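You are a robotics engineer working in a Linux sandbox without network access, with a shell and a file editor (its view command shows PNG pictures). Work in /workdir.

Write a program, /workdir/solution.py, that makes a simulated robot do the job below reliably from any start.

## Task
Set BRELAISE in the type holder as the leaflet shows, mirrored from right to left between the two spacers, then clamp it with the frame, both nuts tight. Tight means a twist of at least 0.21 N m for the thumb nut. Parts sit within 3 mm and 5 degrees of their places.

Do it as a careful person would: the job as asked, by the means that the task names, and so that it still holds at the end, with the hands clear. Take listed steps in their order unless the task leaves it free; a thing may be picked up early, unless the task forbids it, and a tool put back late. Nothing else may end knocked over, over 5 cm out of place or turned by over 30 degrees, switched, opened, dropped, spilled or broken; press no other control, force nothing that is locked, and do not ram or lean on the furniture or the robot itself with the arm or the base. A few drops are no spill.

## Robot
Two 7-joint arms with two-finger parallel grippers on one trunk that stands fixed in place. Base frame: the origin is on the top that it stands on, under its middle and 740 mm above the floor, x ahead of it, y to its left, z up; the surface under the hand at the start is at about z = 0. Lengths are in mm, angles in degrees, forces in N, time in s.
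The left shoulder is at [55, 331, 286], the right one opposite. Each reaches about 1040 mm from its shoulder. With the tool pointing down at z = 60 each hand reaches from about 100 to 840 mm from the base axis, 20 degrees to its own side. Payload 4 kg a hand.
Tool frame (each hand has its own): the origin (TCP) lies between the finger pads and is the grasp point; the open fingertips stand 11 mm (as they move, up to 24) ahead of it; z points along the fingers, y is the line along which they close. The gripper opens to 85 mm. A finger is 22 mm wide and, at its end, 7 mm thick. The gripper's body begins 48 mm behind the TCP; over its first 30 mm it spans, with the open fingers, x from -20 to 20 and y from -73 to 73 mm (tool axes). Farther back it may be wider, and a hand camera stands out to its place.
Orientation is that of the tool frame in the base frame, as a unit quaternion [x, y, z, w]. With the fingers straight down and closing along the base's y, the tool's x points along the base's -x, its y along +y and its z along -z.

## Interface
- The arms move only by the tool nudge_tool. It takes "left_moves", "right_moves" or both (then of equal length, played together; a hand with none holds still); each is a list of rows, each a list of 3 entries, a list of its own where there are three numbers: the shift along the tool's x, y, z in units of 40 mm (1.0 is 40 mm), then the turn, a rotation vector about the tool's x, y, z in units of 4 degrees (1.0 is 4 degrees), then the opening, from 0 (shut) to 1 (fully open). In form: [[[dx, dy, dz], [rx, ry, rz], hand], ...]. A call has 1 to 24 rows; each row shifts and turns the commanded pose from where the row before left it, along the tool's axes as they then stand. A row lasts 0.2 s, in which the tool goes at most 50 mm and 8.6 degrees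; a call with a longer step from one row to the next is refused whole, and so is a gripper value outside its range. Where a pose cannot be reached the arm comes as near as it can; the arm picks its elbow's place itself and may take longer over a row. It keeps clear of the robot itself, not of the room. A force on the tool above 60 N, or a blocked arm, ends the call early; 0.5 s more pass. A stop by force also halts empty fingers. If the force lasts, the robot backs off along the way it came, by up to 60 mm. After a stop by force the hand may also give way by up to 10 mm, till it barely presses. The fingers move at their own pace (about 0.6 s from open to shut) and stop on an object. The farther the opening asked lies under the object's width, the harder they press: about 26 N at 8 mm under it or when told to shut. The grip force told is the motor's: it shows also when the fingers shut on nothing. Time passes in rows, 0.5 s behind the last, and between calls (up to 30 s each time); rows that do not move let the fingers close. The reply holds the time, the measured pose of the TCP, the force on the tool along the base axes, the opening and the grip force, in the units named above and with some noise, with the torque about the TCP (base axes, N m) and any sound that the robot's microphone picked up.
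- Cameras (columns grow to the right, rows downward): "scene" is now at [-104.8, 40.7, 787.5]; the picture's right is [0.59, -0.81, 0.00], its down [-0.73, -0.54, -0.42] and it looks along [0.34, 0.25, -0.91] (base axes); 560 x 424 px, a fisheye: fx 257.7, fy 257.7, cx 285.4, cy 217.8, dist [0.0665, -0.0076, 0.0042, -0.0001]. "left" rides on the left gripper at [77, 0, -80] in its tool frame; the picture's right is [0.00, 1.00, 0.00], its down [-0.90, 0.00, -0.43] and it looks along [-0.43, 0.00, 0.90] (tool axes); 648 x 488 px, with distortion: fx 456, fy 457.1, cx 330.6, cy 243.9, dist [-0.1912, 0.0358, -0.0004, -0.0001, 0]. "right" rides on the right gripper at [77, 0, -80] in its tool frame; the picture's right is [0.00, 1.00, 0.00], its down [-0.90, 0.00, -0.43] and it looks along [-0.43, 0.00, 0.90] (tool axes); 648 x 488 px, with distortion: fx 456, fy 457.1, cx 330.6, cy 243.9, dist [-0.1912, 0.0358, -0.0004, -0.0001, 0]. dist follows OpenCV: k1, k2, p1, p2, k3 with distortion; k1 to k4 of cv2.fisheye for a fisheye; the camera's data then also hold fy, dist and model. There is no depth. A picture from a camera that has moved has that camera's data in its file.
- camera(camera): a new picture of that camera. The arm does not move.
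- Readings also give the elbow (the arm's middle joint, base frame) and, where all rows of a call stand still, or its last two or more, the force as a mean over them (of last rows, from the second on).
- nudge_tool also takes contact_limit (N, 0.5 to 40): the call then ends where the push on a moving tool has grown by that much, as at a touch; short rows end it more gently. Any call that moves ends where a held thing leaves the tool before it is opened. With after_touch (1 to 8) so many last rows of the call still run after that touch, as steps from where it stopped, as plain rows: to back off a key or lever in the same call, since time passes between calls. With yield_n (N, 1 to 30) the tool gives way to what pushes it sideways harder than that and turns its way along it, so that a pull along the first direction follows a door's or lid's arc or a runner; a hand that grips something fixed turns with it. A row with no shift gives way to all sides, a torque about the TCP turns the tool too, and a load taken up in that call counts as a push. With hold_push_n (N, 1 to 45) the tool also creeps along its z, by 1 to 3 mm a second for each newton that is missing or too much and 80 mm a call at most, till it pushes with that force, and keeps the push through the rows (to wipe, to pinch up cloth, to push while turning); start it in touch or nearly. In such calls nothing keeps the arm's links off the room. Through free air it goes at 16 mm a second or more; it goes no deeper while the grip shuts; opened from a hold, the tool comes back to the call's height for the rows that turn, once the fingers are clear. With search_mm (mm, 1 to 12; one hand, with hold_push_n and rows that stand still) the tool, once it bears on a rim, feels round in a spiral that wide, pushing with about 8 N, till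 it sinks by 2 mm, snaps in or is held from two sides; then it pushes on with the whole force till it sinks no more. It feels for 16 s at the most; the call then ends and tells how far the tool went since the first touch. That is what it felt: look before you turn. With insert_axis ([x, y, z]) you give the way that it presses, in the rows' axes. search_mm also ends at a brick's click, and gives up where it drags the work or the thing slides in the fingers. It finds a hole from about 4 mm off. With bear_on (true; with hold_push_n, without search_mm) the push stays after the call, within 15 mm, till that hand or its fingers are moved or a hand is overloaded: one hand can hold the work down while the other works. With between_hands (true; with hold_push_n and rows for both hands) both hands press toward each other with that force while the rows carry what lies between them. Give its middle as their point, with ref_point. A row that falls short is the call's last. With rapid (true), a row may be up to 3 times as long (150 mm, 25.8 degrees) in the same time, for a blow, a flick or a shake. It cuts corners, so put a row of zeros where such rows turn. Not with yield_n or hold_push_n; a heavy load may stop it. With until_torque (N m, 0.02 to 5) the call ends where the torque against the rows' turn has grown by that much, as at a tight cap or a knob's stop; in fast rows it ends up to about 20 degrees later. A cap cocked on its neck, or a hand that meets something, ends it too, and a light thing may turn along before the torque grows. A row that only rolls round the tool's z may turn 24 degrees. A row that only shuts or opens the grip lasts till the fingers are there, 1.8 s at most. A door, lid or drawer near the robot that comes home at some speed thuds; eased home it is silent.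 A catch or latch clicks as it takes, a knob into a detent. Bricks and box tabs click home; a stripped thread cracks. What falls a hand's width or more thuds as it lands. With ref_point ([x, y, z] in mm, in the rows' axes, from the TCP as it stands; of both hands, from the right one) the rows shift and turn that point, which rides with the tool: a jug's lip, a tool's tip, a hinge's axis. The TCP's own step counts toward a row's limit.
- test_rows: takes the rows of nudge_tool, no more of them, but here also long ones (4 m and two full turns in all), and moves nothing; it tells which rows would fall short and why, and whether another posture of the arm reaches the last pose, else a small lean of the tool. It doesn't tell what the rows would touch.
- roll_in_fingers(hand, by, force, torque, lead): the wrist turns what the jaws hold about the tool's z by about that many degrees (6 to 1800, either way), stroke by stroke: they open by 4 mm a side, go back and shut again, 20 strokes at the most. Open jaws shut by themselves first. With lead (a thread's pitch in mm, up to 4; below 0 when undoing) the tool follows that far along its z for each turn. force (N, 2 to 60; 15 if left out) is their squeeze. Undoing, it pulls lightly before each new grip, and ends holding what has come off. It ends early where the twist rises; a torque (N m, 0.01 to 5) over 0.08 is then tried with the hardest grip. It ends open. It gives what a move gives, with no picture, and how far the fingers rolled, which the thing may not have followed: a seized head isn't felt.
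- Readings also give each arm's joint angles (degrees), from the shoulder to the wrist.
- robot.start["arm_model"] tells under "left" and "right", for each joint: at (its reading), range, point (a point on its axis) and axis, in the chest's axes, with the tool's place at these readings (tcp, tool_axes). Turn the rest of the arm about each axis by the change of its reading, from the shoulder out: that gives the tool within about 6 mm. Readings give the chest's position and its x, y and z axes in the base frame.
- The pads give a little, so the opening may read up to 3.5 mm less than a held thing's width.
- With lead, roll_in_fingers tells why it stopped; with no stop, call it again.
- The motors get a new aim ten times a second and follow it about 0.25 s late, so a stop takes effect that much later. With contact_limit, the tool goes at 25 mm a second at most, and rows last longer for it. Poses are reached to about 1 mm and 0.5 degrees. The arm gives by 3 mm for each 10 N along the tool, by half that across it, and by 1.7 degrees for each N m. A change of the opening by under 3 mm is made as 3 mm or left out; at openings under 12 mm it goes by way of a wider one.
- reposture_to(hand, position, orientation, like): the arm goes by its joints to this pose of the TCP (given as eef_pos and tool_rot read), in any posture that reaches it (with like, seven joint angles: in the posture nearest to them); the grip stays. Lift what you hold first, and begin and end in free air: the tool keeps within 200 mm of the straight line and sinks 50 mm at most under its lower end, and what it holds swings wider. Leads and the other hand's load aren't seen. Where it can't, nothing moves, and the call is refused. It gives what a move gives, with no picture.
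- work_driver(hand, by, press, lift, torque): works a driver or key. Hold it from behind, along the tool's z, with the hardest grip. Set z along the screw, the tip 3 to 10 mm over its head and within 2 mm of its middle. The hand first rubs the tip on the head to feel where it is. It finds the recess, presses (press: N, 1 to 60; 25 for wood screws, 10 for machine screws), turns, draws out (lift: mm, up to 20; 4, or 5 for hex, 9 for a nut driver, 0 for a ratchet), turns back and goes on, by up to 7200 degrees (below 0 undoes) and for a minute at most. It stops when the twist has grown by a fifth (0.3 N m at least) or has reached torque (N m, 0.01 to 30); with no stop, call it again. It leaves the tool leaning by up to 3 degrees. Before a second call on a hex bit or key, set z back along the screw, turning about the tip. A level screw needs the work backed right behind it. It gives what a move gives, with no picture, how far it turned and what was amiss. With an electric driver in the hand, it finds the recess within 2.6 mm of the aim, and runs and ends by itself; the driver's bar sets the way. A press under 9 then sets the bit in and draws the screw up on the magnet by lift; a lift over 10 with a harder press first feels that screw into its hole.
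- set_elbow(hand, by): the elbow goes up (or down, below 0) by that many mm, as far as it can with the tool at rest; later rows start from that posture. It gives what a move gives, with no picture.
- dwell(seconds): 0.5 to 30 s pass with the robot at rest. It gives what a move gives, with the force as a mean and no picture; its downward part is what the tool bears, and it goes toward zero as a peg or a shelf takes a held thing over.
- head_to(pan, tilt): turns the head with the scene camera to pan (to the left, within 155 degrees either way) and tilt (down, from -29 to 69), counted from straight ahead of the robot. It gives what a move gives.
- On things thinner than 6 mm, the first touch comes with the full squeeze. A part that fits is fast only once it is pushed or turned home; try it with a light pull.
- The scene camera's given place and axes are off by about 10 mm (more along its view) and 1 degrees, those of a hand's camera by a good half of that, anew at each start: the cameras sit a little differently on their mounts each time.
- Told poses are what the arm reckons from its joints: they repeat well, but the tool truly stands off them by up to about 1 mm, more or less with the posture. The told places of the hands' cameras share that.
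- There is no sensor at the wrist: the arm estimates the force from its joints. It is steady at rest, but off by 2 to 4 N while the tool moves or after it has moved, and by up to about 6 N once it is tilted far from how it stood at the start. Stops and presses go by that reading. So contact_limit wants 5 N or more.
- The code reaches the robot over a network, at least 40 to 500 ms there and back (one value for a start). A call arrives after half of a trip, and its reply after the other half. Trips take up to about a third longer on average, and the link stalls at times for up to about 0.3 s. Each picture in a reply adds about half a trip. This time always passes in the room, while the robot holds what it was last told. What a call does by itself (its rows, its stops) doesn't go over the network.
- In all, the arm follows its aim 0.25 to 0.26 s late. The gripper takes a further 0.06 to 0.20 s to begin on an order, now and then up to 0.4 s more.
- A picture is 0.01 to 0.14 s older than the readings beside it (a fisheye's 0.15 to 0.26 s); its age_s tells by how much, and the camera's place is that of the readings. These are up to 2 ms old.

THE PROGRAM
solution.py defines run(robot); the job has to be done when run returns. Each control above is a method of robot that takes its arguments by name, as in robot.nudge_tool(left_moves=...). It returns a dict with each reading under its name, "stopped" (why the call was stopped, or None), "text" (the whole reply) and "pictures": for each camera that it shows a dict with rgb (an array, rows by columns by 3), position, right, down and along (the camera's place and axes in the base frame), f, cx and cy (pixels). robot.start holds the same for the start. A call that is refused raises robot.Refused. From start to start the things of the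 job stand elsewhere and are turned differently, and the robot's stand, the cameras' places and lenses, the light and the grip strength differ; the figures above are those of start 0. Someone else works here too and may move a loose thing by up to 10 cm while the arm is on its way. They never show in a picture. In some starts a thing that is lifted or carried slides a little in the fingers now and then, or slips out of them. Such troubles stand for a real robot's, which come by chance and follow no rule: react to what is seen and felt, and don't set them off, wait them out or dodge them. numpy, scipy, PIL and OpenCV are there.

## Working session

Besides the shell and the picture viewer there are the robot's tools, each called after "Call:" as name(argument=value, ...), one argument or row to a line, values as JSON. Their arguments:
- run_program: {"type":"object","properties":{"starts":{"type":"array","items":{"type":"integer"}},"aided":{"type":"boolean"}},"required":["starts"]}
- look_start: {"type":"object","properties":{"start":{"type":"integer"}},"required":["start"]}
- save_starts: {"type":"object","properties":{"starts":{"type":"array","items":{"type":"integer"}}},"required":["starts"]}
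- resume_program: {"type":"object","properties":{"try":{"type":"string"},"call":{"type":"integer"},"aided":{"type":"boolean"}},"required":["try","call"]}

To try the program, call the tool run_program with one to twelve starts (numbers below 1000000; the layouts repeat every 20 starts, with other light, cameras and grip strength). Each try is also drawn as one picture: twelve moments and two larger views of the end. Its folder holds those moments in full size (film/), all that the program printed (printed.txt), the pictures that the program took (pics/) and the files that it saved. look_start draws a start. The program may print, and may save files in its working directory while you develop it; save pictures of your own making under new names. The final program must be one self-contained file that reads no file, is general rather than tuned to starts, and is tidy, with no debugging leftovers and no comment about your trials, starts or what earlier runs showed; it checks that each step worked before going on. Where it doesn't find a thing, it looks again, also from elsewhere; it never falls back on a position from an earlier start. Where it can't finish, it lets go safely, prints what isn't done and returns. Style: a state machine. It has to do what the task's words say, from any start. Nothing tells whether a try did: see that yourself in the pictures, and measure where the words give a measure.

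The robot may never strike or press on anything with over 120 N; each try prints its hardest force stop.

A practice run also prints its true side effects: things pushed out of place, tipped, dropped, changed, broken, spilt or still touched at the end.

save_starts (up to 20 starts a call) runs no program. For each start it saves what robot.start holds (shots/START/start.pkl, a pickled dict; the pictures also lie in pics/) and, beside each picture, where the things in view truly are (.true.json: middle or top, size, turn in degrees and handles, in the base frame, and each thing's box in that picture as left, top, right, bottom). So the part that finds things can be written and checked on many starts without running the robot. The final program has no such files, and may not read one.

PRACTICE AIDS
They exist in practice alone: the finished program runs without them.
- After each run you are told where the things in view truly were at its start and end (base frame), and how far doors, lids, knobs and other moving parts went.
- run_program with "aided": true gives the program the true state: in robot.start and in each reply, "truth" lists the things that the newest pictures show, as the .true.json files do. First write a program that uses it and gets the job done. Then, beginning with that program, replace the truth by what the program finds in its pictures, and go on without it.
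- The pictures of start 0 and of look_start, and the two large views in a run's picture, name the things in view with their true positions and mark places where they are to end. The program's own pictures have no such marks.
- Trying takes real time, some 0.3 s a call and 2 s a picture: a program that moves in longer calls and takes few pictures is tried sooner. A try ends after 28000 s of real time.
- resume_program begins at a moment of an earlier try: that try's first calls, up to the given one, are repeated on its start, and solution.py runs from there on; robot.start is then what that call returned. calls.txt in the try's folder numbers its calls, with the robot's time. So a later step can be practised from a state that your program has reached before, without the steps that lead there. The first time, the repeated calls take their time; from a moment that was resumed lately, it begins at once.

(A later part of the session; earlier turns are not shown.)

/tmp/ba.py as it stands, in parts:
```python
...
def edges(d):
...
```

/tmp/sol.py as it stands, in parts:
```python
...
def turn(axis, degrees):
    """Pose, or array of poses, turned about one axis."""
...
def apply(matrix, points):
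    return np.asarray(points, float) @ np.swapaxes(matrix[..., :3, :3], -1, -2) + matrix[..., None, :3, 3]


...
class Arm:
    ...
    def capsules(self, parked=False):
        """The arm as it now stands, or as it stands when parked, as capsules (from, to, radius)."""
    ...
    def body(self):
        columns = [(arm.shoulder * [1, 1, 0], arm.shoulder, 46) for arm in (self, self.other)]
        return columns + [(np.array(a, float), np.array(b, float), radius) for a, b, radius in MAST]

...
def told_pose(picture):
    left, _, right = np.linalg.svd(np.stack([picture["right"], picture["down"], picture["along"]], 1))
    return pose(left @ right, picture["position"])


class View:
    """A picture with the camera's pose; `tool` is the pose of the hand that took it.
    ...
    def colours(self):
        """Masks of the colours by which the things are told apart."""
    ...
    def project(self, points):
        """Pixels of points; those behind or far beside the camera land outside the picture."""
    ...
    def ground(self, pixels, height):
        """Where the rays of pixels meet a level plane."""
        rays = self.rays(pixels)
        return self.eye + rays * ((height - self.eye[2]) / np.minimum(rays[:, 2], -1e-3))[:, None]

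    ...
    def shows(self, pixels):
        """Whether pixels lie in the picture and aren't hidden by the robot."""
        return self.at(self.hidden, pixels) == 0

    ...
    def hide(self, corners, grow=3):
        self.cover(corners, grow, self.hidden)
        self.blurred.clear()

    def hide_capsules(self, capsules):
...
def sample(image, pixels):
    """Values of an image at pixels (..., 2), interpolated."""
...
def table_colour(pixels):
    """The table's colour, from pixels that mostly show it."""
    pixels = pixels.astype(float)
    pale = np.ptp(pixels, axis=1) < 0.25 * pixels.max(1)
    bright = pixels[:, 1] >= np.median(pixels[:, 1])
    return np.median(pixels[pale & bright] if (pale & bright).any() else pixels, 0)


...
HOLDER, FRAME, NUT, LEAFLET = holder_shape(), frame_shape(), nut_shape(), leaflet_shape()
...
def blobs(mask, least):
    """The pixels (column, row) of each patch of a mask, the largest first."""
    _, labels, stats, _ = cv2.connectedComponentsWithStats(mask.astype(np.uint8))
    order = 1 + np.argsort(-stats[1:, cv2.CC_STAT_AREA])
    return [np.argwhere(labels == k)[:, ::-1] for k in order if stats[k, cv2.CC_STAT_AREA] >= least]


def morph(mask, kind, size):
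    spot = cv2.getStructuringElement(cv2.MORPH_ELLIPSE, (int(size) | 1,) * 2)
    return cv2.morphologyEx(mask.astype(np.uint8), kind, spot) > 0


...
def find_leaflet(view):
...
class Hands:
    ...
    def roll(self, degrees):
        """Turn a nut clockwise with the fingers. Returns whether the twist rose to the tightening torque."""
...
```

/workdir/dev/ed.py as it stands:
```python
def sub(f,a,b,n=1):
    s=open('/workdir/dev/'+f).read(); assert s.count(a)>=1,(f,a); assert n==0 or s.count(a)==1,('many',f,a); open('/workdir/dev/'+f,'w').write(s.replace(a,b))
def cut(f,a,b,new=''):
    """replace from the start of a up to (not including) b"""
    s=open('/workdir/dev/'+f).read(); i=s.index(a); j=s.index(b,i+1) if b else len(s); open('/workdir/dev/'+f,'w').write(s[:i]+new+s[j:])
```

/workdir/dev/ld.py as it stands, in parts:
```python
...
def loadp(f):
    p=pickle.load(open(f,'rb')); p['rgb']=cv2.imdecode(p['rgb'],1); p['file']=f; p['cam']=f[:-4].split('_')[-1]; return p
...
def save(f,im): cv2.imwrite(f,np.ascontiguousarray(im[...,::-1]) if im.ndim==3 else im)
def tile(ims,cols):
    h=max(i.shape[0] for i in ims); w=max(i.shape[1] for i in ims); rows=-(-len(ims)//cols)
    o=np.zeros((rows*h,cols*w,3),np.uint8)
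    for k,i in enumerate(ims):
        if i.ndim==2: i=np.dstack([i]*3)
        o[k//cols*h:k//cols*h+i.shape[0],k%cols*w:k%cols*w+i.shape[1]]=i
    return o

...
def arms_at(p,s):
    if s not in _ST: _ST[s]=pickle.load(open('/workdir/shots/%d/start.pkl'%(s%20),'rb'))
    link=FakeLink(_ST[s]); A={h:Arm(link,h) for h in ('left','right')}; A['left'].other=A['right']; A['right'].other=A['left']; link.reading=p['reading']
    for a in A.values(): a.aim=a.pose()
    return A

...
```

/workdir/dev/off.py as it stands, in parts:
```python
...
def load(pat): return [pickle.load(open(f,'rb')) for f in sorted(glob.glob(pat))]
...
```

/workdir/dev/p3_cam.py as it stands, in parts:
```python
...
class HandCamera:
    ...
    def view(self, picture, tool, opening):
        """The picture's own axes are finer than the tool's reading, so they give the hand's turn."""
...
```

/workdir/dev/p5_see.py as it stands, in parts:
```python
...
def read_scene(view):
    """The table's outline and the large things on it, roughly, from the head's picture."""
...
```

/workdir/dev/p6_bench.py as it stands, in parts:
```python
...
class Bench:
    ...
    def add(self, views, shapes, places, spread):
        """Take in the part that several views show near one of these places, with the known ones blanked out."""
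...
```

View /tmp/a.png

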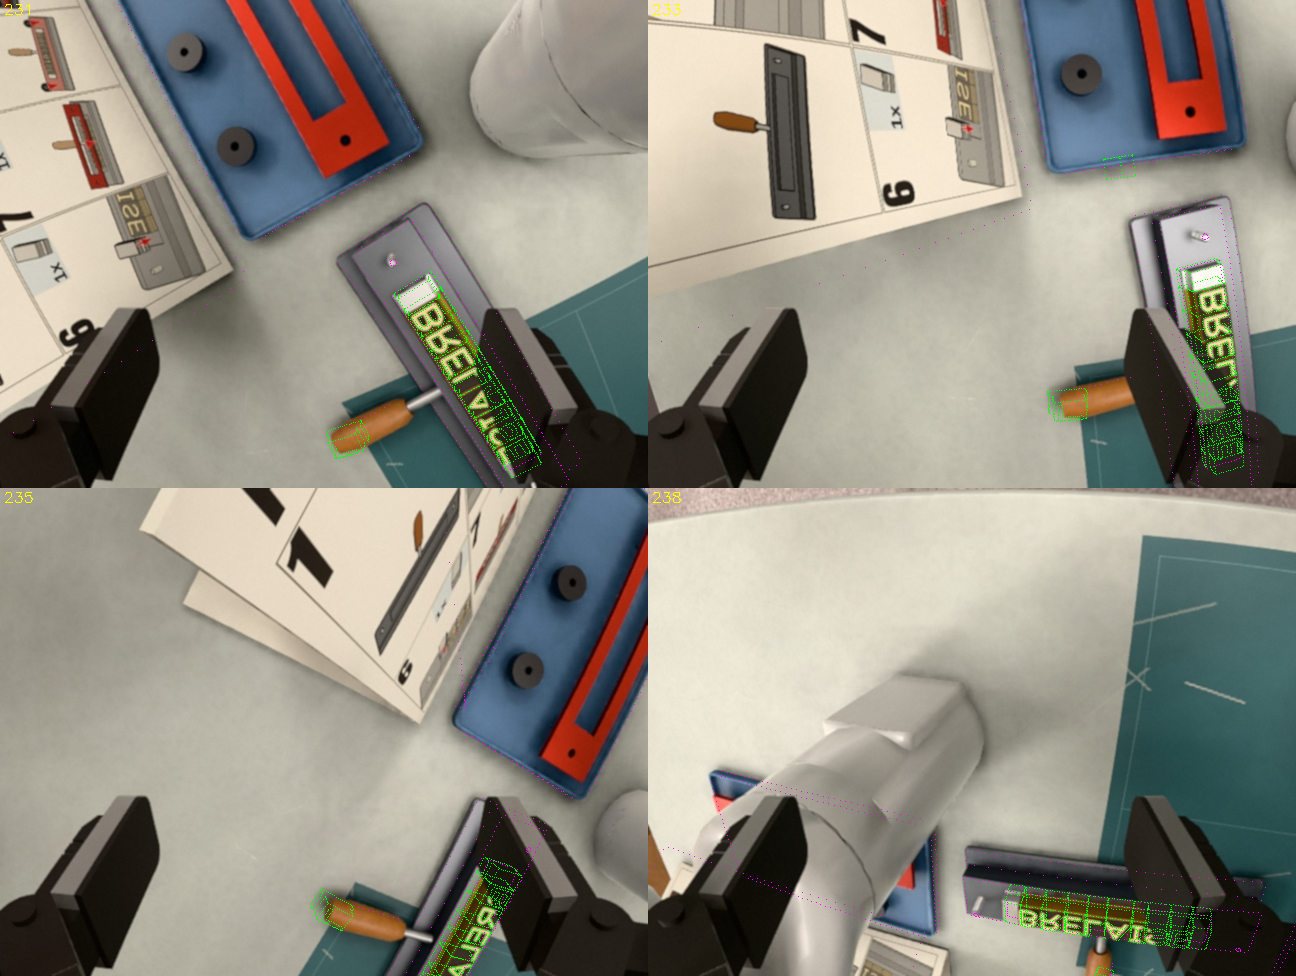

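```bash
cd /workdir/dev; sed -n '/^def read_scene/,/^RIM_LEAN/p' p5_see.py; sed -n '/^def legibility/,/^def fit_region/p' p5_see.py; cat > /tmp/t.py <<'E'
from ld import *
r='024_start94'
ims=[]
for f in sorted(glob.glob('/workdir/runs/%s/p*scene.pkl'%r)):
    p=loadp(f); v=View(p,told_pose(p)); A=arms_at(p,94); v.hide_capsules(A['left'].body()+A['left'].capsules()+A['right'].capsules())
    table,things=read_scene(v); im=v.rgb.copy()
    T=table.reshape(-1,2); pts=np.vstack([np.linspace(a,b,20) for a,b in zip(T,np.roll(T,1,0))])
    for x,y in v.project(np.c_[pts,0*pts[:,0]]): cv2.circle(im,(int(x),int(y)),1,(255,0,0),-1)
    print(f[-16:],[t.shape.name for t in things],T.min(0),T.max(0)); ims.append(im)
save('/tmp/a.png',tile(ims,3))
E
python - < /tmp/t.py; grep -n "loose" ../runs/024_start94/log.txt | awk '{print $1,$(NF-1)}' | tr '\n' ' ' | cut -c1-1200
```

```text
def read_scene(view):
    """The table's outline and the large things on it, roughly, from the head's picture."""
    near = view.project(list(product(range(-40, 620, 12), range(-420, 421, 12), [0])))
    view.white = np.float32(table_colour(sample(view.rgb, near[view.shows(near)])))
    leaflet = find_leaflet(view)
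    if leaflet:
        view.hide(apply(leaflet.pose, LEAFLET.edges[:, :3]), 2)
    bare = [view.ground(patch, 0)[:, :2]
            for patch in blobs(morph(view.colours["table"] | view.colours["mat"], cv2.MORPH_OPEN, 7), 150)]
    bare = np.vstack([patch for patch in bare if (np.abs(patch - [250, 0]) < [300, 520]).all(1).any()])
    table = cv2.convexHull(np.float32(bare[(np.abs(bare - [300, 0]) < [480, 950]).all(1)]))[:, 0]
    on_table = view.cover(np.c_[table, 0 * table[:, 0]], 4) > 0

    def places(colour, height, least):
        mask = morph(morph(view.colours[colour] & on_table, cv2.MORPH_OPEN, 3), cv2.MORPH_CLOSE, 9)
        return [view.ground(patch, height).mean(0) for patch in blobs(mask, least)]

    found = [leaflet, find_holder(view, on_table)[1]]
    found += [fit_region(view, CLOTH_TRAY, "pink", 30, place, 110)[1] for place in places("pink", 30, 40)[:1]]
    trays, frames = places("blue", 8, 400)[:2], places("red", 22, 50)[:1]
    for place in trays:
        shape = CLAMP_TRAY if any(norm(place - frame) < 130 for frame in frames) else TYPE_TRAY
        tray = fit_region(view, shape, "blue", 8, place, 70)[1]
        if tray and shape is CLAMP_TRAY and apply(inv(tray.pose), frames)[0, 1] > 0:
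            tray.pose = tray.pose @ turn(Z, 180)
        found.append(tray)
    return table, [thing for thing in found if thing]


BLOCK_RESTS = [np.eye(4), turn(Y, 90), turn(X, END_LEAN), turn(X, 180)]
RIM_LEAN = turn(X, 21)  # a block with one end on a rim
def legibility(view, thing):
    """How well the picture shows this block's letter at this pose, up to 1."""
    points = np.array(list(product(np.arange(-11, 11.1, 0.5), repeat=2)))
    where = apply(thing.pose, np.c_[points, np.full(len(points), RELIEF)])
    pixels = view.project(where)
    eye = apply(inv(thing.pose), [view.eye])[0]
    parallax = np.clip(eye[:2] * (RELIEF - FACE) / (eye[2] - RELIEF), -1.6, 1.6)
    weights, mask = glyph_template(thing.shape.name, points, 0.9 / view.scale(thing.middle()), parallax)
    if view.shows(pixels)[mask > 0].mean() < 0.93:
        return 0.0
    return float(correlate(sample(view.balanced[..., 1], pixels)[None], weights[None], mask[None])[0, 0])


def glyph_matches(view, plane, cells):
    """Likely letters centred on cells (mm) of a plane: for each place, the best few with their poses."""
    low, high = cells.min(0) - PATCH, cells.max(0) + PATCH
    x, y = np.meshgrid(np.arange(low[0], high[0] + 1), np.arange(low[1], high[1] + 1), indexing="ij")
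    pixels = view.project(apply(plane, np.c_[x.ravel(), y.ravel(), np.zeros(x.size)]))
    smooth = cv2.GaussianBlur(view.balanced[..., 1], (0, 0), 0.3 * view.scale(plane[:3, 3]))
    image = sample(smooth, pixels).reshape(x.shape)
    around = cells[:, None] - low + PATCH_CELLS
    kinds, weights, masks = glyph_bank()
    score = correlate(image[around[..., 0], around[..., 1]], weights, masks)
    places = []
    while score.max() > 0.62:
        away = norm(cells - cells[score.max(1).argmax()], axis=1)
        near, options = np.where((away < 8)[:, None], score, 0), {}
        for kind in np.argsort(-near.max(0))[:30]:
            name, yaw = kinds[kind]
            if near[:, kind].max() > near.max() - 0.2 and name not in options:
                options[name] = Thing(LETTERS[name], plane @ flat(*cells[near[:, kind].argmax()], -RELIEF, yaw))
        places.append(list(options.values()))
        score[away < 12] = 0
    return places


def read_letters(view, floor_at):
    """The upright letter blocks in view."""
    found, height = [], RELIEF + TRAY_FLOOR / 2
    size = 9 * view.focal[0] / view.eye[2]
    for pixels in blobs(morph(morph(view.colours["brass"], cv2.MORPH_OPEN, 3), cv2.MORPH_DILATE, size), 4 * size ** 2):
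        ground = view.ground(pixels, height)
        ground = ground[norm(ground - view.eye, axis=1) < FAR_SIGHT]
        if len(ground) < 100:
            continue
        plane = shift(*ground.mean(0))
        cells = np.unique(np.rint(ground - plane[:3, 3])[:, :2].astype(int), axis=0)
        for options in glyph_matches(view, plane, cells):
            fitted = []
            for thing in options:
                top = apply(thing.pose, [(0, 0, RELIEF)])[0]
                thing.pose = shift(*view.ground(view.project(top), floor_at(top) + RELIEF)[0] - top) @ thing.pose
                fitted.append(refine(view, thing, 1.2, on_level(2, 8))[0])
            thing = max(fitted, key=lambda option: legibility(view, option))
            around = view.project(apply(thing.pose, ring(0, RELIEF, 15, 24)[:, :3]))
            if legibility(view, thing) > 0.82 and view.shows(around).all():
                found.append(thing)
    return found


def fit_region(view, shape, colour, height, near, radius):
/p0010_scene.pkl ['leaflet', 'holder', 'cloth tray', 'type tray'] [-130.04 -392.86] [678.68 472.79]
/p0013_scene.pkl ['leaflet', 'holder', 'cloth tray', 'type tray'] [-134.42 -409.31] [666.57 468.77]
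/p0016_scene.pkl ['leaflet', 'holder', 'cloth tray', 'type tray'] [-124.73 -381.97] [691.58 475.48]
/p0019_scene.pkl ['leaflet', 'holder', 'cloth tray', 'type tray', 'clamp tray'] [-133.14 -398.26] [678.05 473.07]
32: REP 37: RTSABEEPLI(s)?s? 42: ITLREPASBEs?s? 45: PLIREATSs?s?BE 48: LIRPTs?s?EASBE 55: IREPELSTLs?AsB 58: TSLALIRPEsB(s)?EL 61: PILTss?SLAREBEL 67: PILTsSLAREBELs 74: RTPssILSLAEBEL 84: -0.03 87: -0.05 98: RTPsILSLAEBEL 105: LBEAPsIRTSLE 114: 0.4 117: 0.09 135: LEAPsIRTSLE 142: LIREPEAsTSL 151: 0.02 154: 0.07 165: LIEPEAsTSL 172: EEsLIPATSL 181: -0. 184: 0.08 195: LEsLIPATSL 203: LEPTsILASL 213: 0.04 216: 0.05 227: LEPTsIASL 235: AISLEPTsL 244: 0.2 247: 0.2 265: ISLEPTsL 272: TIsSLEPL 281: 0.03 284: 0.04 295: LsTSEPL 302: TSLsEP 311: -0.01 314: -0. 325: sLEP 332: EPsL 341: 0.06 344: 0.09 355: PsL 362: PTsL 371: 0.02 374: -0.03 390: PTL 396: PTL 399: PTL 403: PTL 418: (s)?PTL 423: PTL 430: PTL 440: (s)?PTL 446: PTL 450: PTL 466: PTL 473: PTL 481: PTL 486: PTL 491:1006 PTL 500:1071 PTL 504:1081 PTL 509:1096 PTL 517:1124 PTL 520:1136 PTL 525:1155 PTL 532:1172 PTL 537:1197 PTL 544:1226 PTL 551:1246 PTL 561:1287 PTL 566:1319 PTL 569:1328 PTL 577:1360 PTL 582:1375 PTL 586:1392 PTL 593:1412 PTL 598:1432 PTL 602:1442 PTL 609:1457 PTL 612:1476 PTL 615:1485 PTL 624:1502 PTL 629:1519 PTL 632:1527 PTL 640:1541 PTL 647:1551 PTL 651:1562 PTL 656:1579 PTL 663:1597 PTL 667:1611 PTL 671:1624 (s)
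```

View /tmp/a.png

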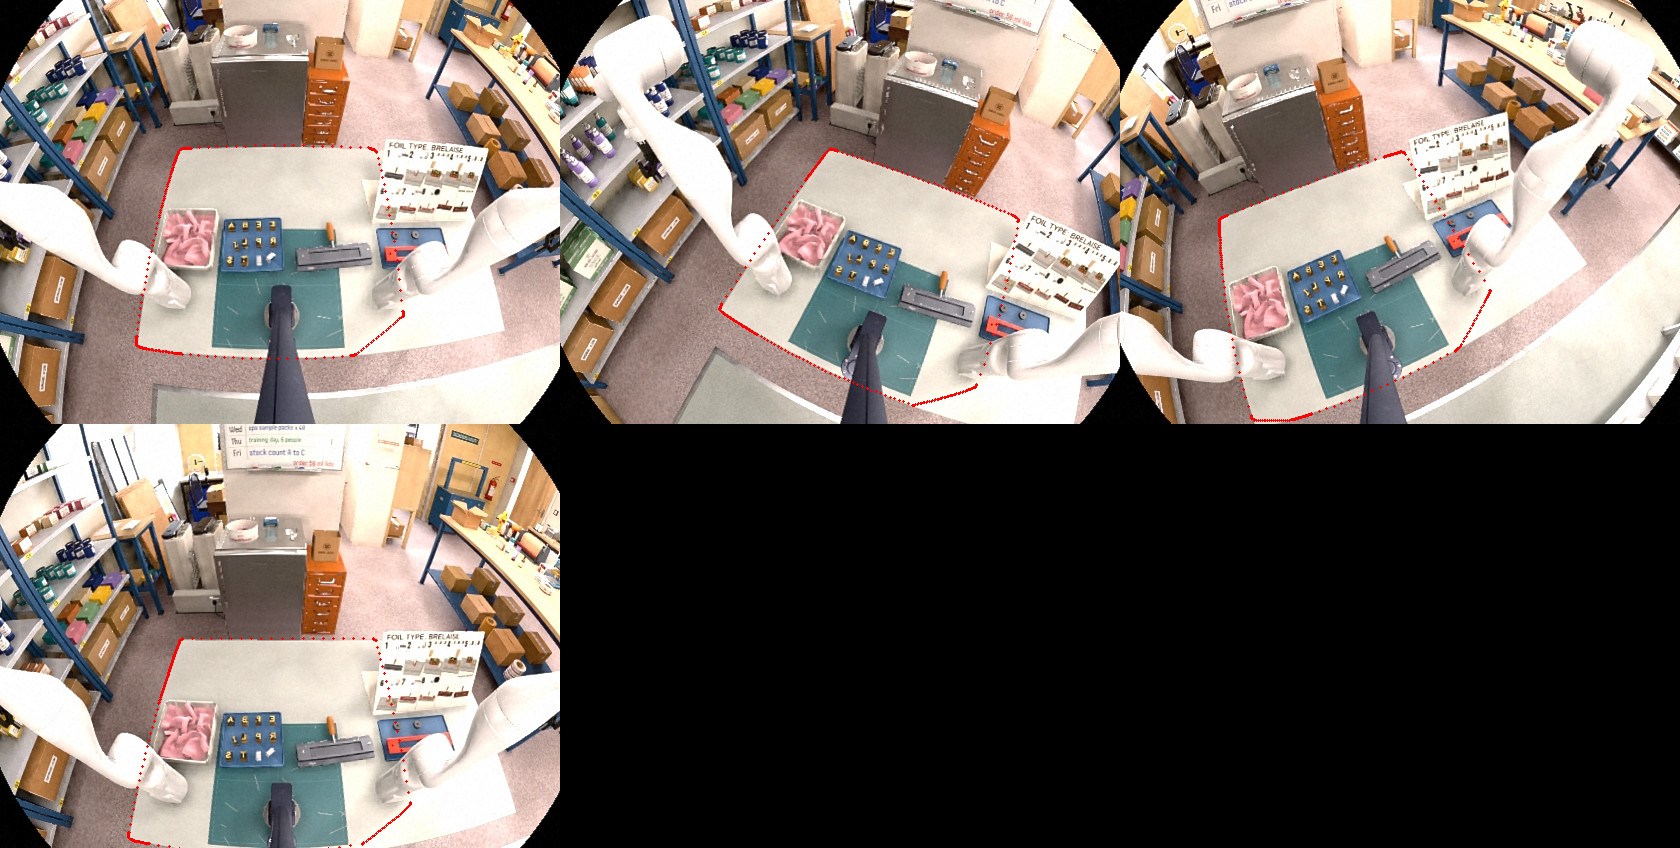

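```bash
cd /workdir/dev; sed -n 1,58p p3_cam.py; sed -n '/^def fit_region/,/^def read_scene/p' p5_see.py; ls /workdir/runs | wc -l; ls /workdir/runs/*/p*scene.pkl | wc -l; ls /workdir/shots | wc -l; df -h /workdir | tail -1
```

```text
# ---------------------------------------------------------------------------------------------
# Cameras and the fitting of shapes to edges
# ---------------------------------------------------------------------------------------------

# Hue, its reach to either side, least saturation and least value, with the table as white.
COLOURS = {"red": (3, 11, 0.5, 0.5), "orange": (27, 7, 0.45, 0.4), "brass": (50, 35, 0.3, 0.08),
           "blue": (215, 13, 0.3, 0.12), "pink": (-11, 10, 0.24, 0.4), "mat": (183, 18, 0.2, 0.2)}


def told_pose(picture):
    left, _, right = np.linalg.svd(np.stack([picture["right"], picture["down"], picture["along"]], 1))
    return pose(left @ right, picture["position"])


class View:
    """A picture with the camera's pose; `tool` is the pose of the hand that took it.

    `white` is the colour in which this camera shows the bare table.
    """

    def __init__(self, picture, camera, tool=None, white=(180, 180, 180)):
        self.picture, self.rgb = picture, np.ascontiguousarray(picture["rgb"])
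        self.camera, self.tool, self.white = camera, tool, np.float32(white)
        self.focal = np.array([picture["f"], picture.get("fy", picture["f"])], float)
        self.centre = np.array([picture["cx"], picture["cy"]], float)
        self.fisheye = picture.get("model") == "fisheye"
        self.bend = np.r_[picture.get("dist", []), np.zeros(5)][:5]
        self.tone = cv2.GaussianBlur(255 * (self.rgb.astype(np.float32) / 255) ** 0.7, (0, 0), 0.6)
        self.hidden = np.ones(self.rgb.shape[:2], np.uint8)
        self.hidden[3:-3, 3:-3] = 0
        self.blurred = {}

    @property
    def eye(self):
        return self.camera[:3, 3]

    @cached_property
    def balanced(self):
        return cv2.GaussianBlur(self.rgb / self.white, (0, 0), 0.8)

    @cached_property
    def colours(self):
        """Masks of the colours by which the things are told apart."""
        hue, saturation, value = np.moveaxis(cv2.cvtColor(self.balanced, cv2.COLOR_RGB2HSV), -1, 0)
        masks = {name: (np.abs(wrap(hue - middle)) < reach) & (saturation > pale) & (value > dark)
                 for name, (middle, reach, pale, dark) in COLOURS.items()}
        masks["table"] = (saturation < 0.07) & (np.abs(value - 0.95) < 0.3)
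        dull = (hue < 39) & (saturation < 0.65) & (saturation * value < 0.11)
        masks["black"] = ((saturation < 0.3) | dull) & (value < 0.65)
        masks["brass"] &= ~dull
        return {name: mask & (self.hidden == 0) for name, mask in masks.items()}

    @cached_property
    def steps(self):
        """For eight directions, how plainly each pixel shows an edge across it, from 0 to 1."""
        dx, dy = (cv2.Sobel(self.tone, -1, *order, scale=1 / 8) for order in ((1, 0), (0, 1)))
        xx, xy, yy = (cv2.GaussianBlur(part.mean(2), (0, 0), 0.8) for part in (dx * dx, dx * dy, dy * dy))
        strength = np.sqrt(np.maximum([xx * np.cos(a) ** 2 + xy * np.sin(2 * a) + yy * np.sin(a) ** 2
def fit_region(view, shape, colour, height, near, radius):
    """Pose of a level rectangular thing that covers most of a colour and least of the bare table."""
    size = np.ptp(shape.corners, axis=0)[:2]
    cell = 2.5
    ticks = np.arange(-1, 1, cell / (radius + norm(size) / 2)) * (radius + norm(size) / 2)
    grid = np.stack([*np.meshgrid(ticks, ticks), np.full((len(ticks),) * 2, height)], -1)
    bare = view.colours["mat"] | view.colours["blue" if colour != "blue" else "table"]
    worth = view.colours[colour] - 1.0 * bare - 0.3 * view.colours["table"] - 0.01 * (view.hidden == 0)
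    image = np.float32(view.at(worth, view.project(grid + [*near[:2], 0])))
    beyond = norm(grid[..., :2], axis=-1) > radius
    best = (0.0, None)
    for yaw in range(0, 180, 2):
        spin = cv2.getRotationMatrix2D((len(ticks) / 2,) * 2, yaw, 1)
        score = cv2.blur(cv2.warpAffine(image, spin, image.shape), tuple(np.rint(size / cell).astype(int)))
        row, column = np.unravel_index(np.where(beyond, -1, score).argmax(), score.shape)
        if score[row, column] > best[0]:
            best = (score[row, column], Thing(shape, flat(*near[:2], 0, yaw) @ shift(ticks[column], ticks[row])))
    return best


def find_holder(view, mask):
    """Score and pose of the holder, found by its orange handle within a mask."""
    best = (0.0, None)
    least = 250 * (view.focal[0] / view.eye[2]) ** 2
    for patch in blobs(morph(view.colours["orange"] & mask, cv2.MORPH_CLOSE, 5), least)[:14]:
        handle, length, _ = rectangle(view.ground(patch, HANDLE_HEIGHT))
        for side in (-90, 90) if abs(length - 67) < 3 + 4 / view.scale(handle[:3, 3]) else ():
            poses = handle @ turn(Z, side + np.arange(-15, 15.1, 0.75)) @ shift(y=-HANDLE_PLACE)
            score, where = search(view, HOLDER, poses, 3.5, 1.1)
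            best = max(best, (score, Thing(HOLDER, where)), key=first_of)
    return best


def find_leaflet(view):
    printed = (cv2.blur(np.minimum(view.steps.max(0) * 2, 1), (25, 25)) > 0.5)
    paper = printed & (cv2.blur(view.balanced[..., 0], (25, 25)) > 0.75)
    best = (0.1, None)
    for x, y in product(range(400, 720, 70), range(-700, 701, 70)):
        if view.at(paper, view.project([x - 25, y, 130])):
            poses = [flat(x, y, 0, yaw) for yaw in range(-126, -53, 6)]
            rough = Thing(LEAFLET, search(view, LEAFLET, poses, 52, 10)[1])
            score, where = search(view, LEAFLET, turned(rough, range(-4, 5, 2)), 12, 4)
            best = max(best, (score, Thing(LEAFLET, where)), key=first_of)
    if best[1]:
        where = refine(view, best[1], 8, on_level(15, 3, 8, 0.7))[0].pose
        return Thing(LEAFLET, flat(*where[:2, 3], 0, yaw_of(where)))
    return None


def read_scene(view):
116
112
24
/dev/vda        252G   13G   69G  16% /
```

```bash
cd /workdir/dev; cat > t_table.py <<'E'
from ld import *
import sys
def scenes():
    for d in sorted(glob.glob('/workdir/runs/0[12]*')):
        fs=sorted(glob.glob(d+'/p*scene.pkl'))
        if fs and 'resume' not in d:
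            try: s=int(d.split('_start')[1].split('_')[0])
            except: continue
            p=loadp(fs[0])
            if 'right_joint angles' not in p['reading']: continue
            v=View(p,told_pose(p)); A=arms_at(p,s); v.hide_capsules(A['left'].body()+A['left'].capsules()+A['right'].capsules())
            yield d.split('/')[-1],s,v,p
E
cat > /tmp/t.py <<'E'
from t_table import *
out={}
for name,s,v,p in scenes():
    table,things=read_scene(v); T=table.reshape(-1,2)
    out.setdefault(s%20,[]).append((s,T.min(0).astype(int).tolist(),T.max(0).astype(int).tolist(),len(things),int(v.white[1])))
for k in sorted(out): print(k,' | '.join('%d x%d..%d y%d..%d n%d w%d'%(s,a[0],b[0],a[1],b[1],n,w) for s,a,b,n,w in out[k]))
E
time python - < /tmp/t.py
```

```text
0 0 x-112..686 y-404..828 n5 w182 | 0 x-113..687 y-405..828 n5 w182 | 0 x-112..686 y-405..825 n5 w182 | 60 x-107..709 y-414..826 n5 w221 | 80 x-125..678 y-394..845 n4 w189 | 100 x-127..683 y-411..845 n4 w190
1 1 x-68..773 y-804..470 n5 w148 | 1 x-70..771 y-572..470 n5 w148 | 41 x-83..735 y-776..472 n5 w184 | 61 x-91..717 y-812..463 n5 w142 | 81 x-88..706 y-949..442 n5 w176 | 101 x-72..769 y-788..500 n5 w170
2 2 x-112..704 y-610..443 n5 w156 | 42 x-118..711 y-830..451 n5 w203 | 62 x-123..687 y-748..485 n5 w147 | 82 x-117..689 y-792..459 n5 w206 | 102 x-140..679 y-790..474 n5 w182
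3 3 x-116..687 y-618..624 n5 w155 | 3 x-116..685 y-618..624 n5 w154 | 3 x-116..686 y-618..624 n5 w154 | 63 x-113..693 y-601..649 n5 w177 | 83 x-120..684 y-583..655 n5 w190 | 103 x-138..677 y-588..677 n5 w190
4 4 x-140..661 y-749..507 n5 w220 | 4 x-140..660 y-749..504 n5 w220 | 44 x-125..690 y-741..520 n5 w168 | 84 x-114..706 y-719..519 n5 w193
5 5 x-61..771 y-808..465 n5 w172 | 5 x-60..772 y-808..465 n5 w172 | 5 x-60..772 y-807..465 n5 w171 | 45 x-73..746 y-789..446 n5 w153 | 85 x-75..746 y-499..463 n5 w152
6 6 x-125..695 y-784..484 n5 w171 | 46 x-127..684 y-801..455 n5 w180 | 86 x-118..701 y-779..475 n5 w186
7 7 x-75..728 y-723..519 n5 w180 | 47 x-74..733 y-781..480 n5 w209 | 67 x-78..735 y-726..522 n5 w180 | 87 x-84..721 y-791..485 n5 w161
8 8 x-123..701 y-731..549 n5 w205 | 8 x-123..701 y-731..549 n5 w205 | 68 x-141..671 y-715..552 n5 w157 | 88 x-130..673 y-696..556 n5 w205
9 9 x-97..704 y-540..520 n5 w138 | 9 x-97..703 y-745..519 n5 w138 | 9 x-97..704 y-540..519 n5 w138 | 49 x-77..729 y-768..514 n5 w201 | 89 x-87..714 y-752..507 n5 w191
10 10 x-132..700 y-839..455 n5 w176 | 10 x-132..699 y-839..455 n5 w176 | 50 x-126..664 y-794..449 n5 w185 | 70 x-106..722 y-816..451 n5 w200 | 90 x-102..713 y-827..432 n5 w166
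11 11 x-121..726 y-628..665 n5 w191 | 11 x-122..726 y-627..665 n5 w191 | 51 x-139..667 y-565..686 n5 w200 | 91 x-139..665 y-615..658 n5 w159
12 12 x-143..701 y-516..796 n5 w188 | 12 x-143..699 y-514..794 n5 w188 | 12 x-142..701 y-515..788 n5 w188 | 72 x-140..680 y-502..761 n5 w184 | 92 x-120..703 y-521..754 n5 w173
13 13 x-121..691 y-599..660 n5 w202 | 13 x-121..691 y-599..664 n5 w202 | 13 x-120..692 y-598..669 n5 w203 | 53 x-130..691 y-589..683 n5 w202 | 73 x-114..681 y-618..613 n5 w181 | 93 x-137..677 y-585..681 n5 w189
14 14 x-147..651 y-788..473 n5 w185 | 14 x-147..649 y-788..522 n5 w185 | 14 x-147..651 y-788..473 n5 w185 | 94 x-130..678 y-392..472 n4 w226
15 15 x-66..748 y-620..642 n5 w186 | 15 x-67..748 y-621..642 n5 w186 | 15 x-67..748 y-620..641 n5 w186 | 55 x-84..770 y-688..608 n5 w173 | 95 x-88..695 y-618..669 n5 w178
16 16 x-78..722 y-824..423 n5 w174 | 16 x-78..722 y-824..424 n5 w174 | 16 x-78..720 y-827..424 n5 w173 | 76 x-90..732 y-857..443 n5 w171 | 96 x-68..714 y-763..459 n5 w177
17 17 x-52..767 y-778..486 n5 w179 | 17 x-53..767 y-779..486 n5 w179 | 17 x-53..767 y-778..486 n5 w179 | 57 x-90..747 y-780..513 n5 w184 | 97 x-72..727 y-751..499 n5 w190
18 18 x-148..663 y-741..522 n5 w198 | 18 x-147..666 y-740..520 n5 w199 | 18 x-148..663 y-741..521 n5 w198 | 78 x-127..693 y-781..494 n5 w187 | 98 x-111..693 y-776..475 n5 w178
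19 19 x-136..692 y-609..669 n5 w181 | 19 x-135..688 y-610..669 n5 w182 | 79 x-133..665 y-604..645 n5 w209 | 99 x-113..687 y-603..647 n5 w203
real	1m5.817s
user	1m2.524s
sys	0m2.186s
```

```bash
cd /workdir/dev; cat > /tmp/t.py <<'E'
from t_table import *
import pickle
S=[]
seen=set()
for name,s,v,p in scenes():
    if s in seen: continue
    seen.add(s)
    near = v.project(list(product(range(-40, 620, 12), range(-420, 421, 12), [0])))
    v.white = np.float32(table_colour(sample(v.rgb, near[v.shows(near)])))
    leaflet = find_leaflet(v)
    if leaflet: v.hide(apply(leaflet.pose, LEAFLET.edges[:, :3]), 2)
    S.append((s,dict(v.picture,truth=None,extra=None),v.camera,v.white,v.hidden))
pickle.dump(S,open('/tmp/scenes.pkl','wb'))
ims=[]
for s,p,cam,white,hidden in S:
    if s in (85,81,1,2,9,94):
        v=View(p,cam,None,white); v.hidden=hidden
        im=v.rgb.copy(); m=v.colours['table']|v.colours['mat']; im[m]=im[m]*[.6,1,.6]; im[hidden>0]//=2
        cv2.putText(im,str(s),(3,14),0,.5,(255,255,0),1); ims.append(im[90:])
save('/tmp/a.png',tile(ims,3))
E
time python - < /tmp/t.py
```

```text
real	0m28.461s
user	0m27.174s
sys	0m1.354s
```

View /tmp/a.png

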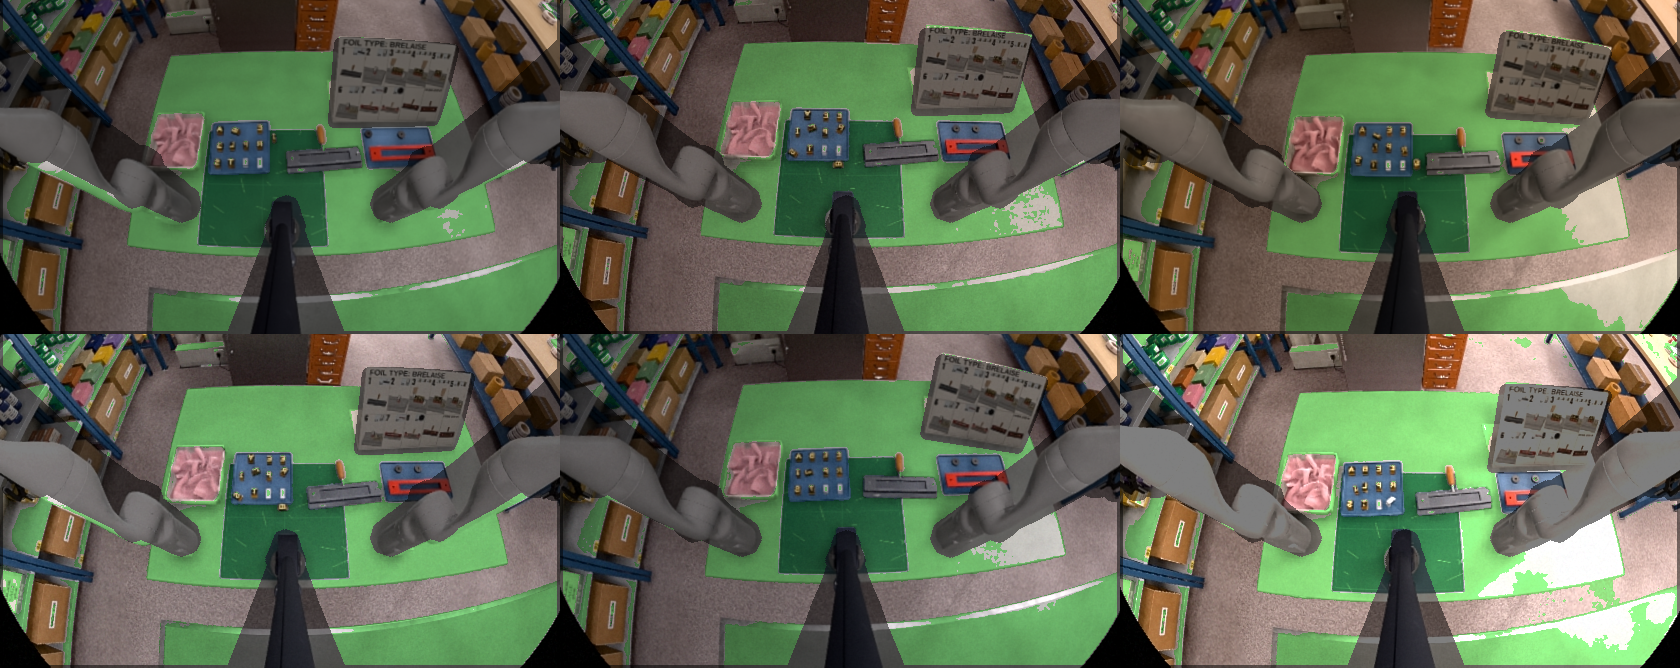

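```bash
cd /workdir/dev; cat > /tmp/t.py <<'E'
from ld import *
S=pickle.load(open('/tmp/scenes.pkl','rb'))
out={};ims=[]
for s,p,cam,white,hidden in S:
    v=View(p,cam,None,white); v.hidden=hidden
    hue, saturation, value = np.moveaxis(cv2.cvtColor(v.balanced, cv2.COLOR_RGB2HSV), -1, 0)
    m=((saturation<0.07)&(value>0.65)|(v.rgb.max(-1)>250)&(v.rgb.min(-1)>215)|v.colours['mat'])&(hidden==0)
    bare=[v.ground(patch,0)[:,:2] for patch in blobs(morph(m,cv2.MORPH_OPEN,7),150)]
    bare = np.vstack([patch for patch in bare if (np.abs(patch - [250, 0]) < [300, 520]).all(1).any()])
    T = cv2.convexHull(np.float32(bare[(np.abs(bare - [300, 0]) < [480, 950]).all(1)]))[:, 0]
    out.setdefault(s%20,[]).append((s,T.min(0).astype(int),T.max(0).astype(int),cv2.contourArea(T)/1e4))
    if s in (81,94,4,85,2,76):
        im=v.rgb.copy();pts=np.vstack([np.linspace(a,b,20) for a,b in zip(T,np.roll(T,1,0))])
        mm=morph(m,cv2.MORPH_OPEN,7)>0; im[mm]=im[mm]*[.6,1,.6]
        for x,y in v.project(np.c_[pts,0*pts[:,0]]): cv2.circle(im,(int(x),int(y)),1,(255,0,0),-1)
        ims.append(im[90:])
for k in sorted(out): print(k,' | '.join('%d x%d y%d..%d A%.0f'%(s,b[0]-a[0],a[1],b[1],A) for s,a,b,A in out[k]))
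save('/tmp/a.png',tile(ims,3))
E
time python - < /tmp/t.py
```

```text
0 0 x798 y-404..828 A90 | 60 x816 y-414..826 A94 | 80 x803 y-394..845 A94 | 100 x810 y-411..845 A95
1 1 x845 y-804..470 A99 | 41 x818 y-776..472 A95 | 61 x809 y-824..463 A98 | 81 x794 y-949..442 A98 | 101 x841 y-789..500 A100
2 2 x817 y-814..443 A90 | 42 x829 y-830..451 A92 | 62 x810 y-763..485 A90 | 82 x806 y-792..459 A89 | 102 x819 y-790..474 A90
3 3 x803 y-618..624 A93 | 63 x806 y-601..649 A94 | 83 x804 y-583..655 A91 | 103 x815 y-588..677 A95
4 4 x801 y-749..507 A88 | 44 x815 y-741..520 A92 | 84 x820 y-719..519 A91
5 5 x832 y-808..465 A91 | 45 x819 y-789..446 A86 | 85 x821 y-809..463 A88
6 6 x820 y-784..484 A98 | 46 x811 y-801..455 A97 | 86 x819 y-779..475 A98
7 7 x803 y-723..519 A92 | 47 x807 y-781..480 A94 | 67 x813 y-726..522 A93 | 87 x805 y-791..485 A95
8 8 x824 y-731..549 A98 | 68 x812 y-715..552 A95 | 88 x803 y-696..556 A94
9 9 x801 y-744..520 A83 | 49 x806 y-768..514 A85 | 89 x801 y-752..507 A82
10 10 x832 y-841..455 A103 | 50 x790 y-794..449 A94 | 70 x828 y-816..451 A100 | 90 x818 y-827..529 A101
11 11 x847 y-628..665 A101 | 51 x806 y-565..686 A92 | 91 x804 y-615..658 A95
12 12 x844 y-516..796 A104 | 72 x820 y-502..761 A96 | 92 x823 y-521..754 A99
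13 13 x812 y-599..660 A96 | 53 x821 y-589..683 A97 | 73 x795 y-618..613 A92 | 93 x814 y-585..681 A97
14 14 x798 y-788..473 A88 | 94 x857 y-785..472 A93
15 15 x814 y-620..642 A98 | 55 x854 y-688..608 A102 | 95 x783 y-618..669 A94
16 16 x800 y-824..423 A84 | 76 x822 y-857..443 A89 | 96 x782 y-763..459 A89
17 17 x819 y-778..486 A89 | 57 x837 y-780..513 A91 | 97 x799 y-751..499 A87
18 18 x811 y-741..522 A96 | 78 x820 y-781..494 A100 | 98 x804 y-776..475 A97
19 19 x828 y-609..669 A98 | 79 x798 y-604..645 A93 | 99 x800 y-603..647 A94
real	0m5.336s
user	0m5.404s
sys	0m0.165s
```

View /tmp/a.png

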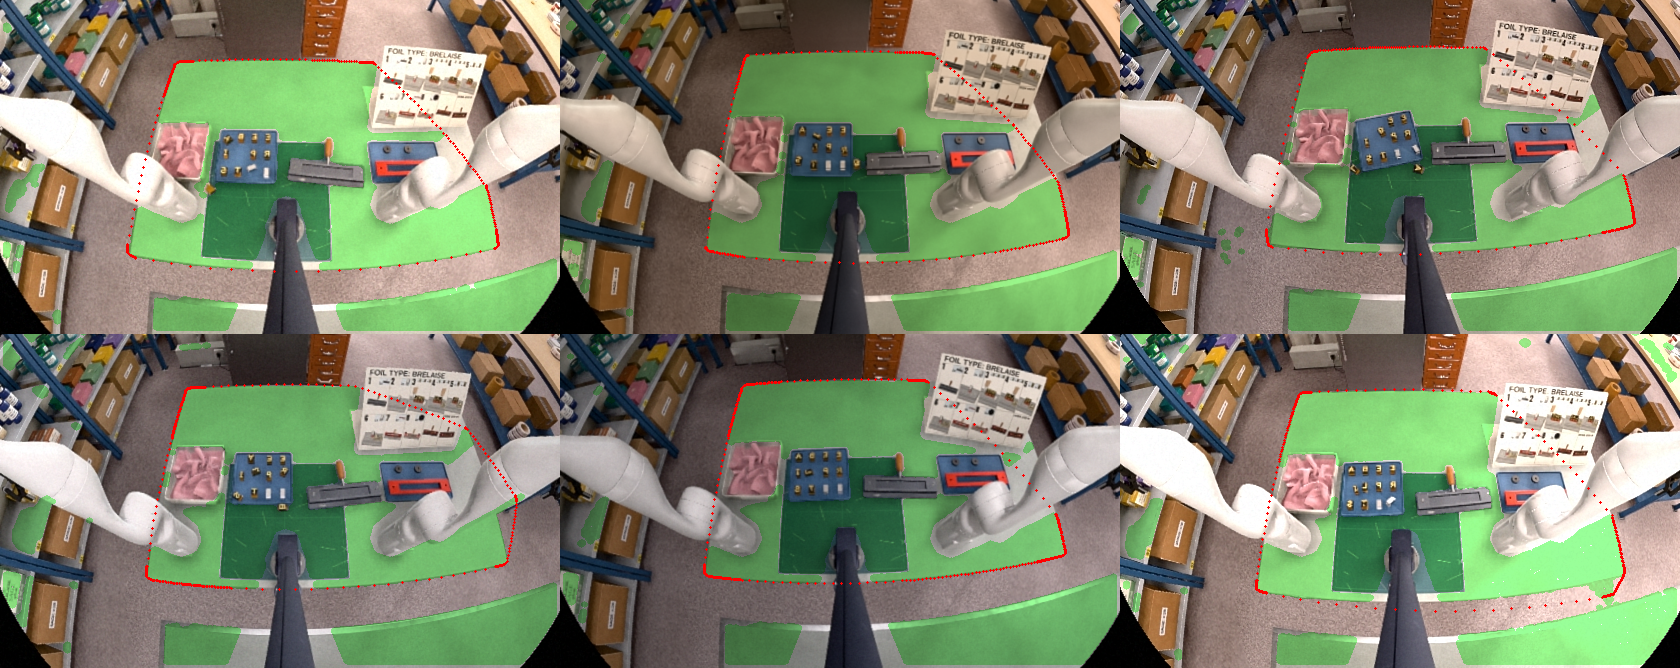

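```bash
cd /workdir/dev; sed -n '/^def rectangle/,/^def glyph_template/p' p5_see.py | head -10; python - <<'E'
from ed import *
sub('p3_cam.py','''        masks["table"] = (saturation < 0.07) & (np.abs(value - 0.95) < 0.3)
''','''        masks["table"] = (saturation < 0.07) & (np.abs(value - 0.95) < 0.3)
        masks["glare"] = (saturation < 0.07) & (value > 1) | (self.rgb.max(-1) > 250) & (self.rgb.min(-1) > 215)
''')
sub('p5_see.py','''    bare = [view.ground(patch, 0)[:, :2]
            for patch in blobs(morph(view.colours["table"] | view.colours["mat"], cv2.MORPH_OPEN, 7), 150)]
    bare = np.vstack([patch for patch in bare if (np.abs(patch - [250, 0]) < [300, 520]).all(1).any()])
    table = cv2.convexHull(np.float32(bare[(np.abs(bare - [300, 0]) < [480, 950]).all(1)]))[:, 0]
''','''    table = find_table(view)
''')
sub('p5_see.py','''def read_scene(view):''','''def find_table(view):
    """The corners of the table, from the bare patches of it that lie before the robot."""
    mask = morph(view.colours["table"] | view.colours["glare"] | view.colours["mat"], cv2.MORPH_OPEN, 7)
    patches = [view.ground(patch, 0) for patch in blobs(mask, 150)]
    bare = np.vstack([patch for patch in patches if (np.abs(patch[:, :2] - [250, 0]) < [300, 520]).all(1).any()])
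    bare = bare[(np.abs(bare[:, :2] - [300, 0]) < [480, 950]).all(1)]
    axes = turn(Z, np.arange(-20, 20.1, 0.5))
    low, high = np.percentile(apply(inv(axes), bare[::3]), [0.15, 99.85], axis=1)[..., :2]
    best = (high - low).prod(1).argmin()
    (left, near), (right, far) = low[best], high[best]
    return np.float32(apply(axes[best], [(left, near, 0), (right, near, 0), (right, far, 0), (left, far, 0)])[:, :2])


def read_scene(view):''')
sub('p5_see.py','''    (left, near), (right, far) = low[best], high[best]
    return np.float32(apply(axes[best], [(left, near, 0), (right, near, 0), (right, far, 0), (left, far, 0)])[:, :2])''','''    (near, right), (far, left) = low[best], high[best]
    return np.float32(apply(axes[best], [(near, right, 0), (far, right, 0), (far, left, 0), (near, left, 0)])[:, :2])''')
E
cat > /tmp/t.py <<'E'
from ld import *
S=pickle.load(open('/tmp/scenes.pkl','rb'))
out={};ims=[]
for s,p,cam,white,hidden in S:
    v=View(p,cam,None,white); v.hidden=hidden
    T=find_table(v)
    out.setdefault(s%20,[]).append((s,norm(T[1]-T[0]),norm(T[2]-T[1]),T.mean(0),np.degrees(np.arctan2(*(T[1]-T[0])[::-1]))))
    if s in (81,94,4,85,2,90):
        im=v.rgb.copy();pts=np.vstack([np.linspace(a,b,60) for a,b in zip(T,np.roll(T,1,0))])
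        for x,y in v.project(np.c_[pts,0*pts[:,0]]): cv2.circle(im,(int(x),int(y)),1,(255,0,0),-1)
        ims.append(im[90:])
for k in sorted(out): print(k,' | '.join('%d %.0fx%.0f (%.0f %.0f) %.1f'%(s,a,b,*c,y) for s,a,b,c,y in out[k]))
save('/tmp/a.png',tile(ims,3))
E
time python - < /tmp/t.py
```

```text
def rectangle(points):
    """Level pose (x along the longer side), length and width of the least rectangle round points."""
    (x, y), (length, width), yaw = cv2.minAreaRect(np.float32(points[:, :2]))
    return flat(x, y, 0, yaw + 90 * (width > length)), max(length, width), min(length, width)


PATCH = 14
PATCH_CELLS = np.array([cell for cell in product(range(-PATCH, PATCH + 1), repeat=2) if norm(cell) <= PATCH])


0 0 776x1213 (287 206) -1.0 | 60 792x1227 (298 206) -1.5 | 80 794x1230 (277 222) 0.0 | 100 796x1242 (277 215) -1.0
1 1 826x1262 (348 -164) -0.5 | 41 808x1239 (324 -151) 0.0 | 61 803x1275 (312 -181) 0.0 | 81 788x1337 (307 -230) 0.0 | 101 825x1270 (355 -146) 1.0
2 2 810x1247 (294 -184) 0.0 | 42 818x1269 (295 -187) 0.5 | 62 787x1218 (290 -138) 2.0 | 82 796x1236 (287 -165) 0.5 | 102 806x1247 (273 -157) 1.0
3 3 793x1234 (283 5) 0.0 | 63 800x1243 (289 25) 0.0 | 83 786x1222 (278 32) -1.0 | 103 804x1257 (266 44) 0.0
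4 4 786x1239 (260 -125) -0.5 | 44 799x1241 (286 -109) 1.0 | 84 793x1229 (283 -102) -0.5
5 5 825x1262 (354 -170) 0.0 | 45 797x1227 (334 -174) -1.0 | 85 804x1250 (338 -170) 1.0
6 6 807x1249 (290 -150) 1.0 | 46 798x1245 (278 -174) -0.5 | 86 813x1245 (289 -152) 0.0
7 7 798x1230 (328 -100) 0.5 | 47 796x1249 (327 -149) 0.0 | 67 800x1237 (324 -104) -0.5 | 87 796x1265 (315 -153) 0.0
8 8 814x1266 (288 -91) 0.5 | 68 799x1256 (267 -79) 0.5 | 88 795x1243 (272 -69) 0.0
9 9 793x1252 (306 -110) 0.5 | 49 796x1258 (326 -135) -0.5 | 89 791x1247 (316 -121) 0.5
10 10 820x1280 (284 -192) -0.5 | 50 786x1233 (268 -172) 0.0 | 70 812x1253 (306 -179) -0.5 | 90 800x1302 (304 -165) -1.0
11 11 831x1283 (300 22) -0.5 | 51 793x1235 (261 54) -0.5 | 91 795x1255 (264 15) -0.5
12 12 828x1291 (275 133) -0.5 | 72 798x1246 (267 128) -1.0 | 92 814x1264 (291 117) -0.5
13 13 801x1247 (286 28) 0.0 | 53 808x1247 (290 45) 1.5 | 73 786x1224 (282 -2) 0.0 | 93 804x1257 (270 47) 0.0
14 14 787x1240 (253 -161) 0.0 | 94 820x1263 (260 -157) -2.0
15 15 804x1243 (348 9) 1.0 | 55 819x1271 (343 -39) -1.5 | 95 774x1238 (300 4) -0.5
16 16 786x1241 (320 -202) -0.5 | 76 805x1281 (321 -210) 0.0 | 96 777x1213 (323 -151) 0.0
17 17 809x1250 (354 -144) 0.0 | 57 811x1266 (330 -130) 1.5 | 97 791x1240 (325 -126) 0.0
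18 18 796x1239 (266 -107) 1.5 | 78 808x1258 (287 -144) 1.0 | 98 792x1240 (286 -150) 0.0
19 19 809x1264 (280 31) 1.0 | 79 791x1241 (266 18) -0.5 | 99 794x1243 (285 20) -0.5
real	0m8.009s
user	0m7.791s
sys	0m0.337s
```

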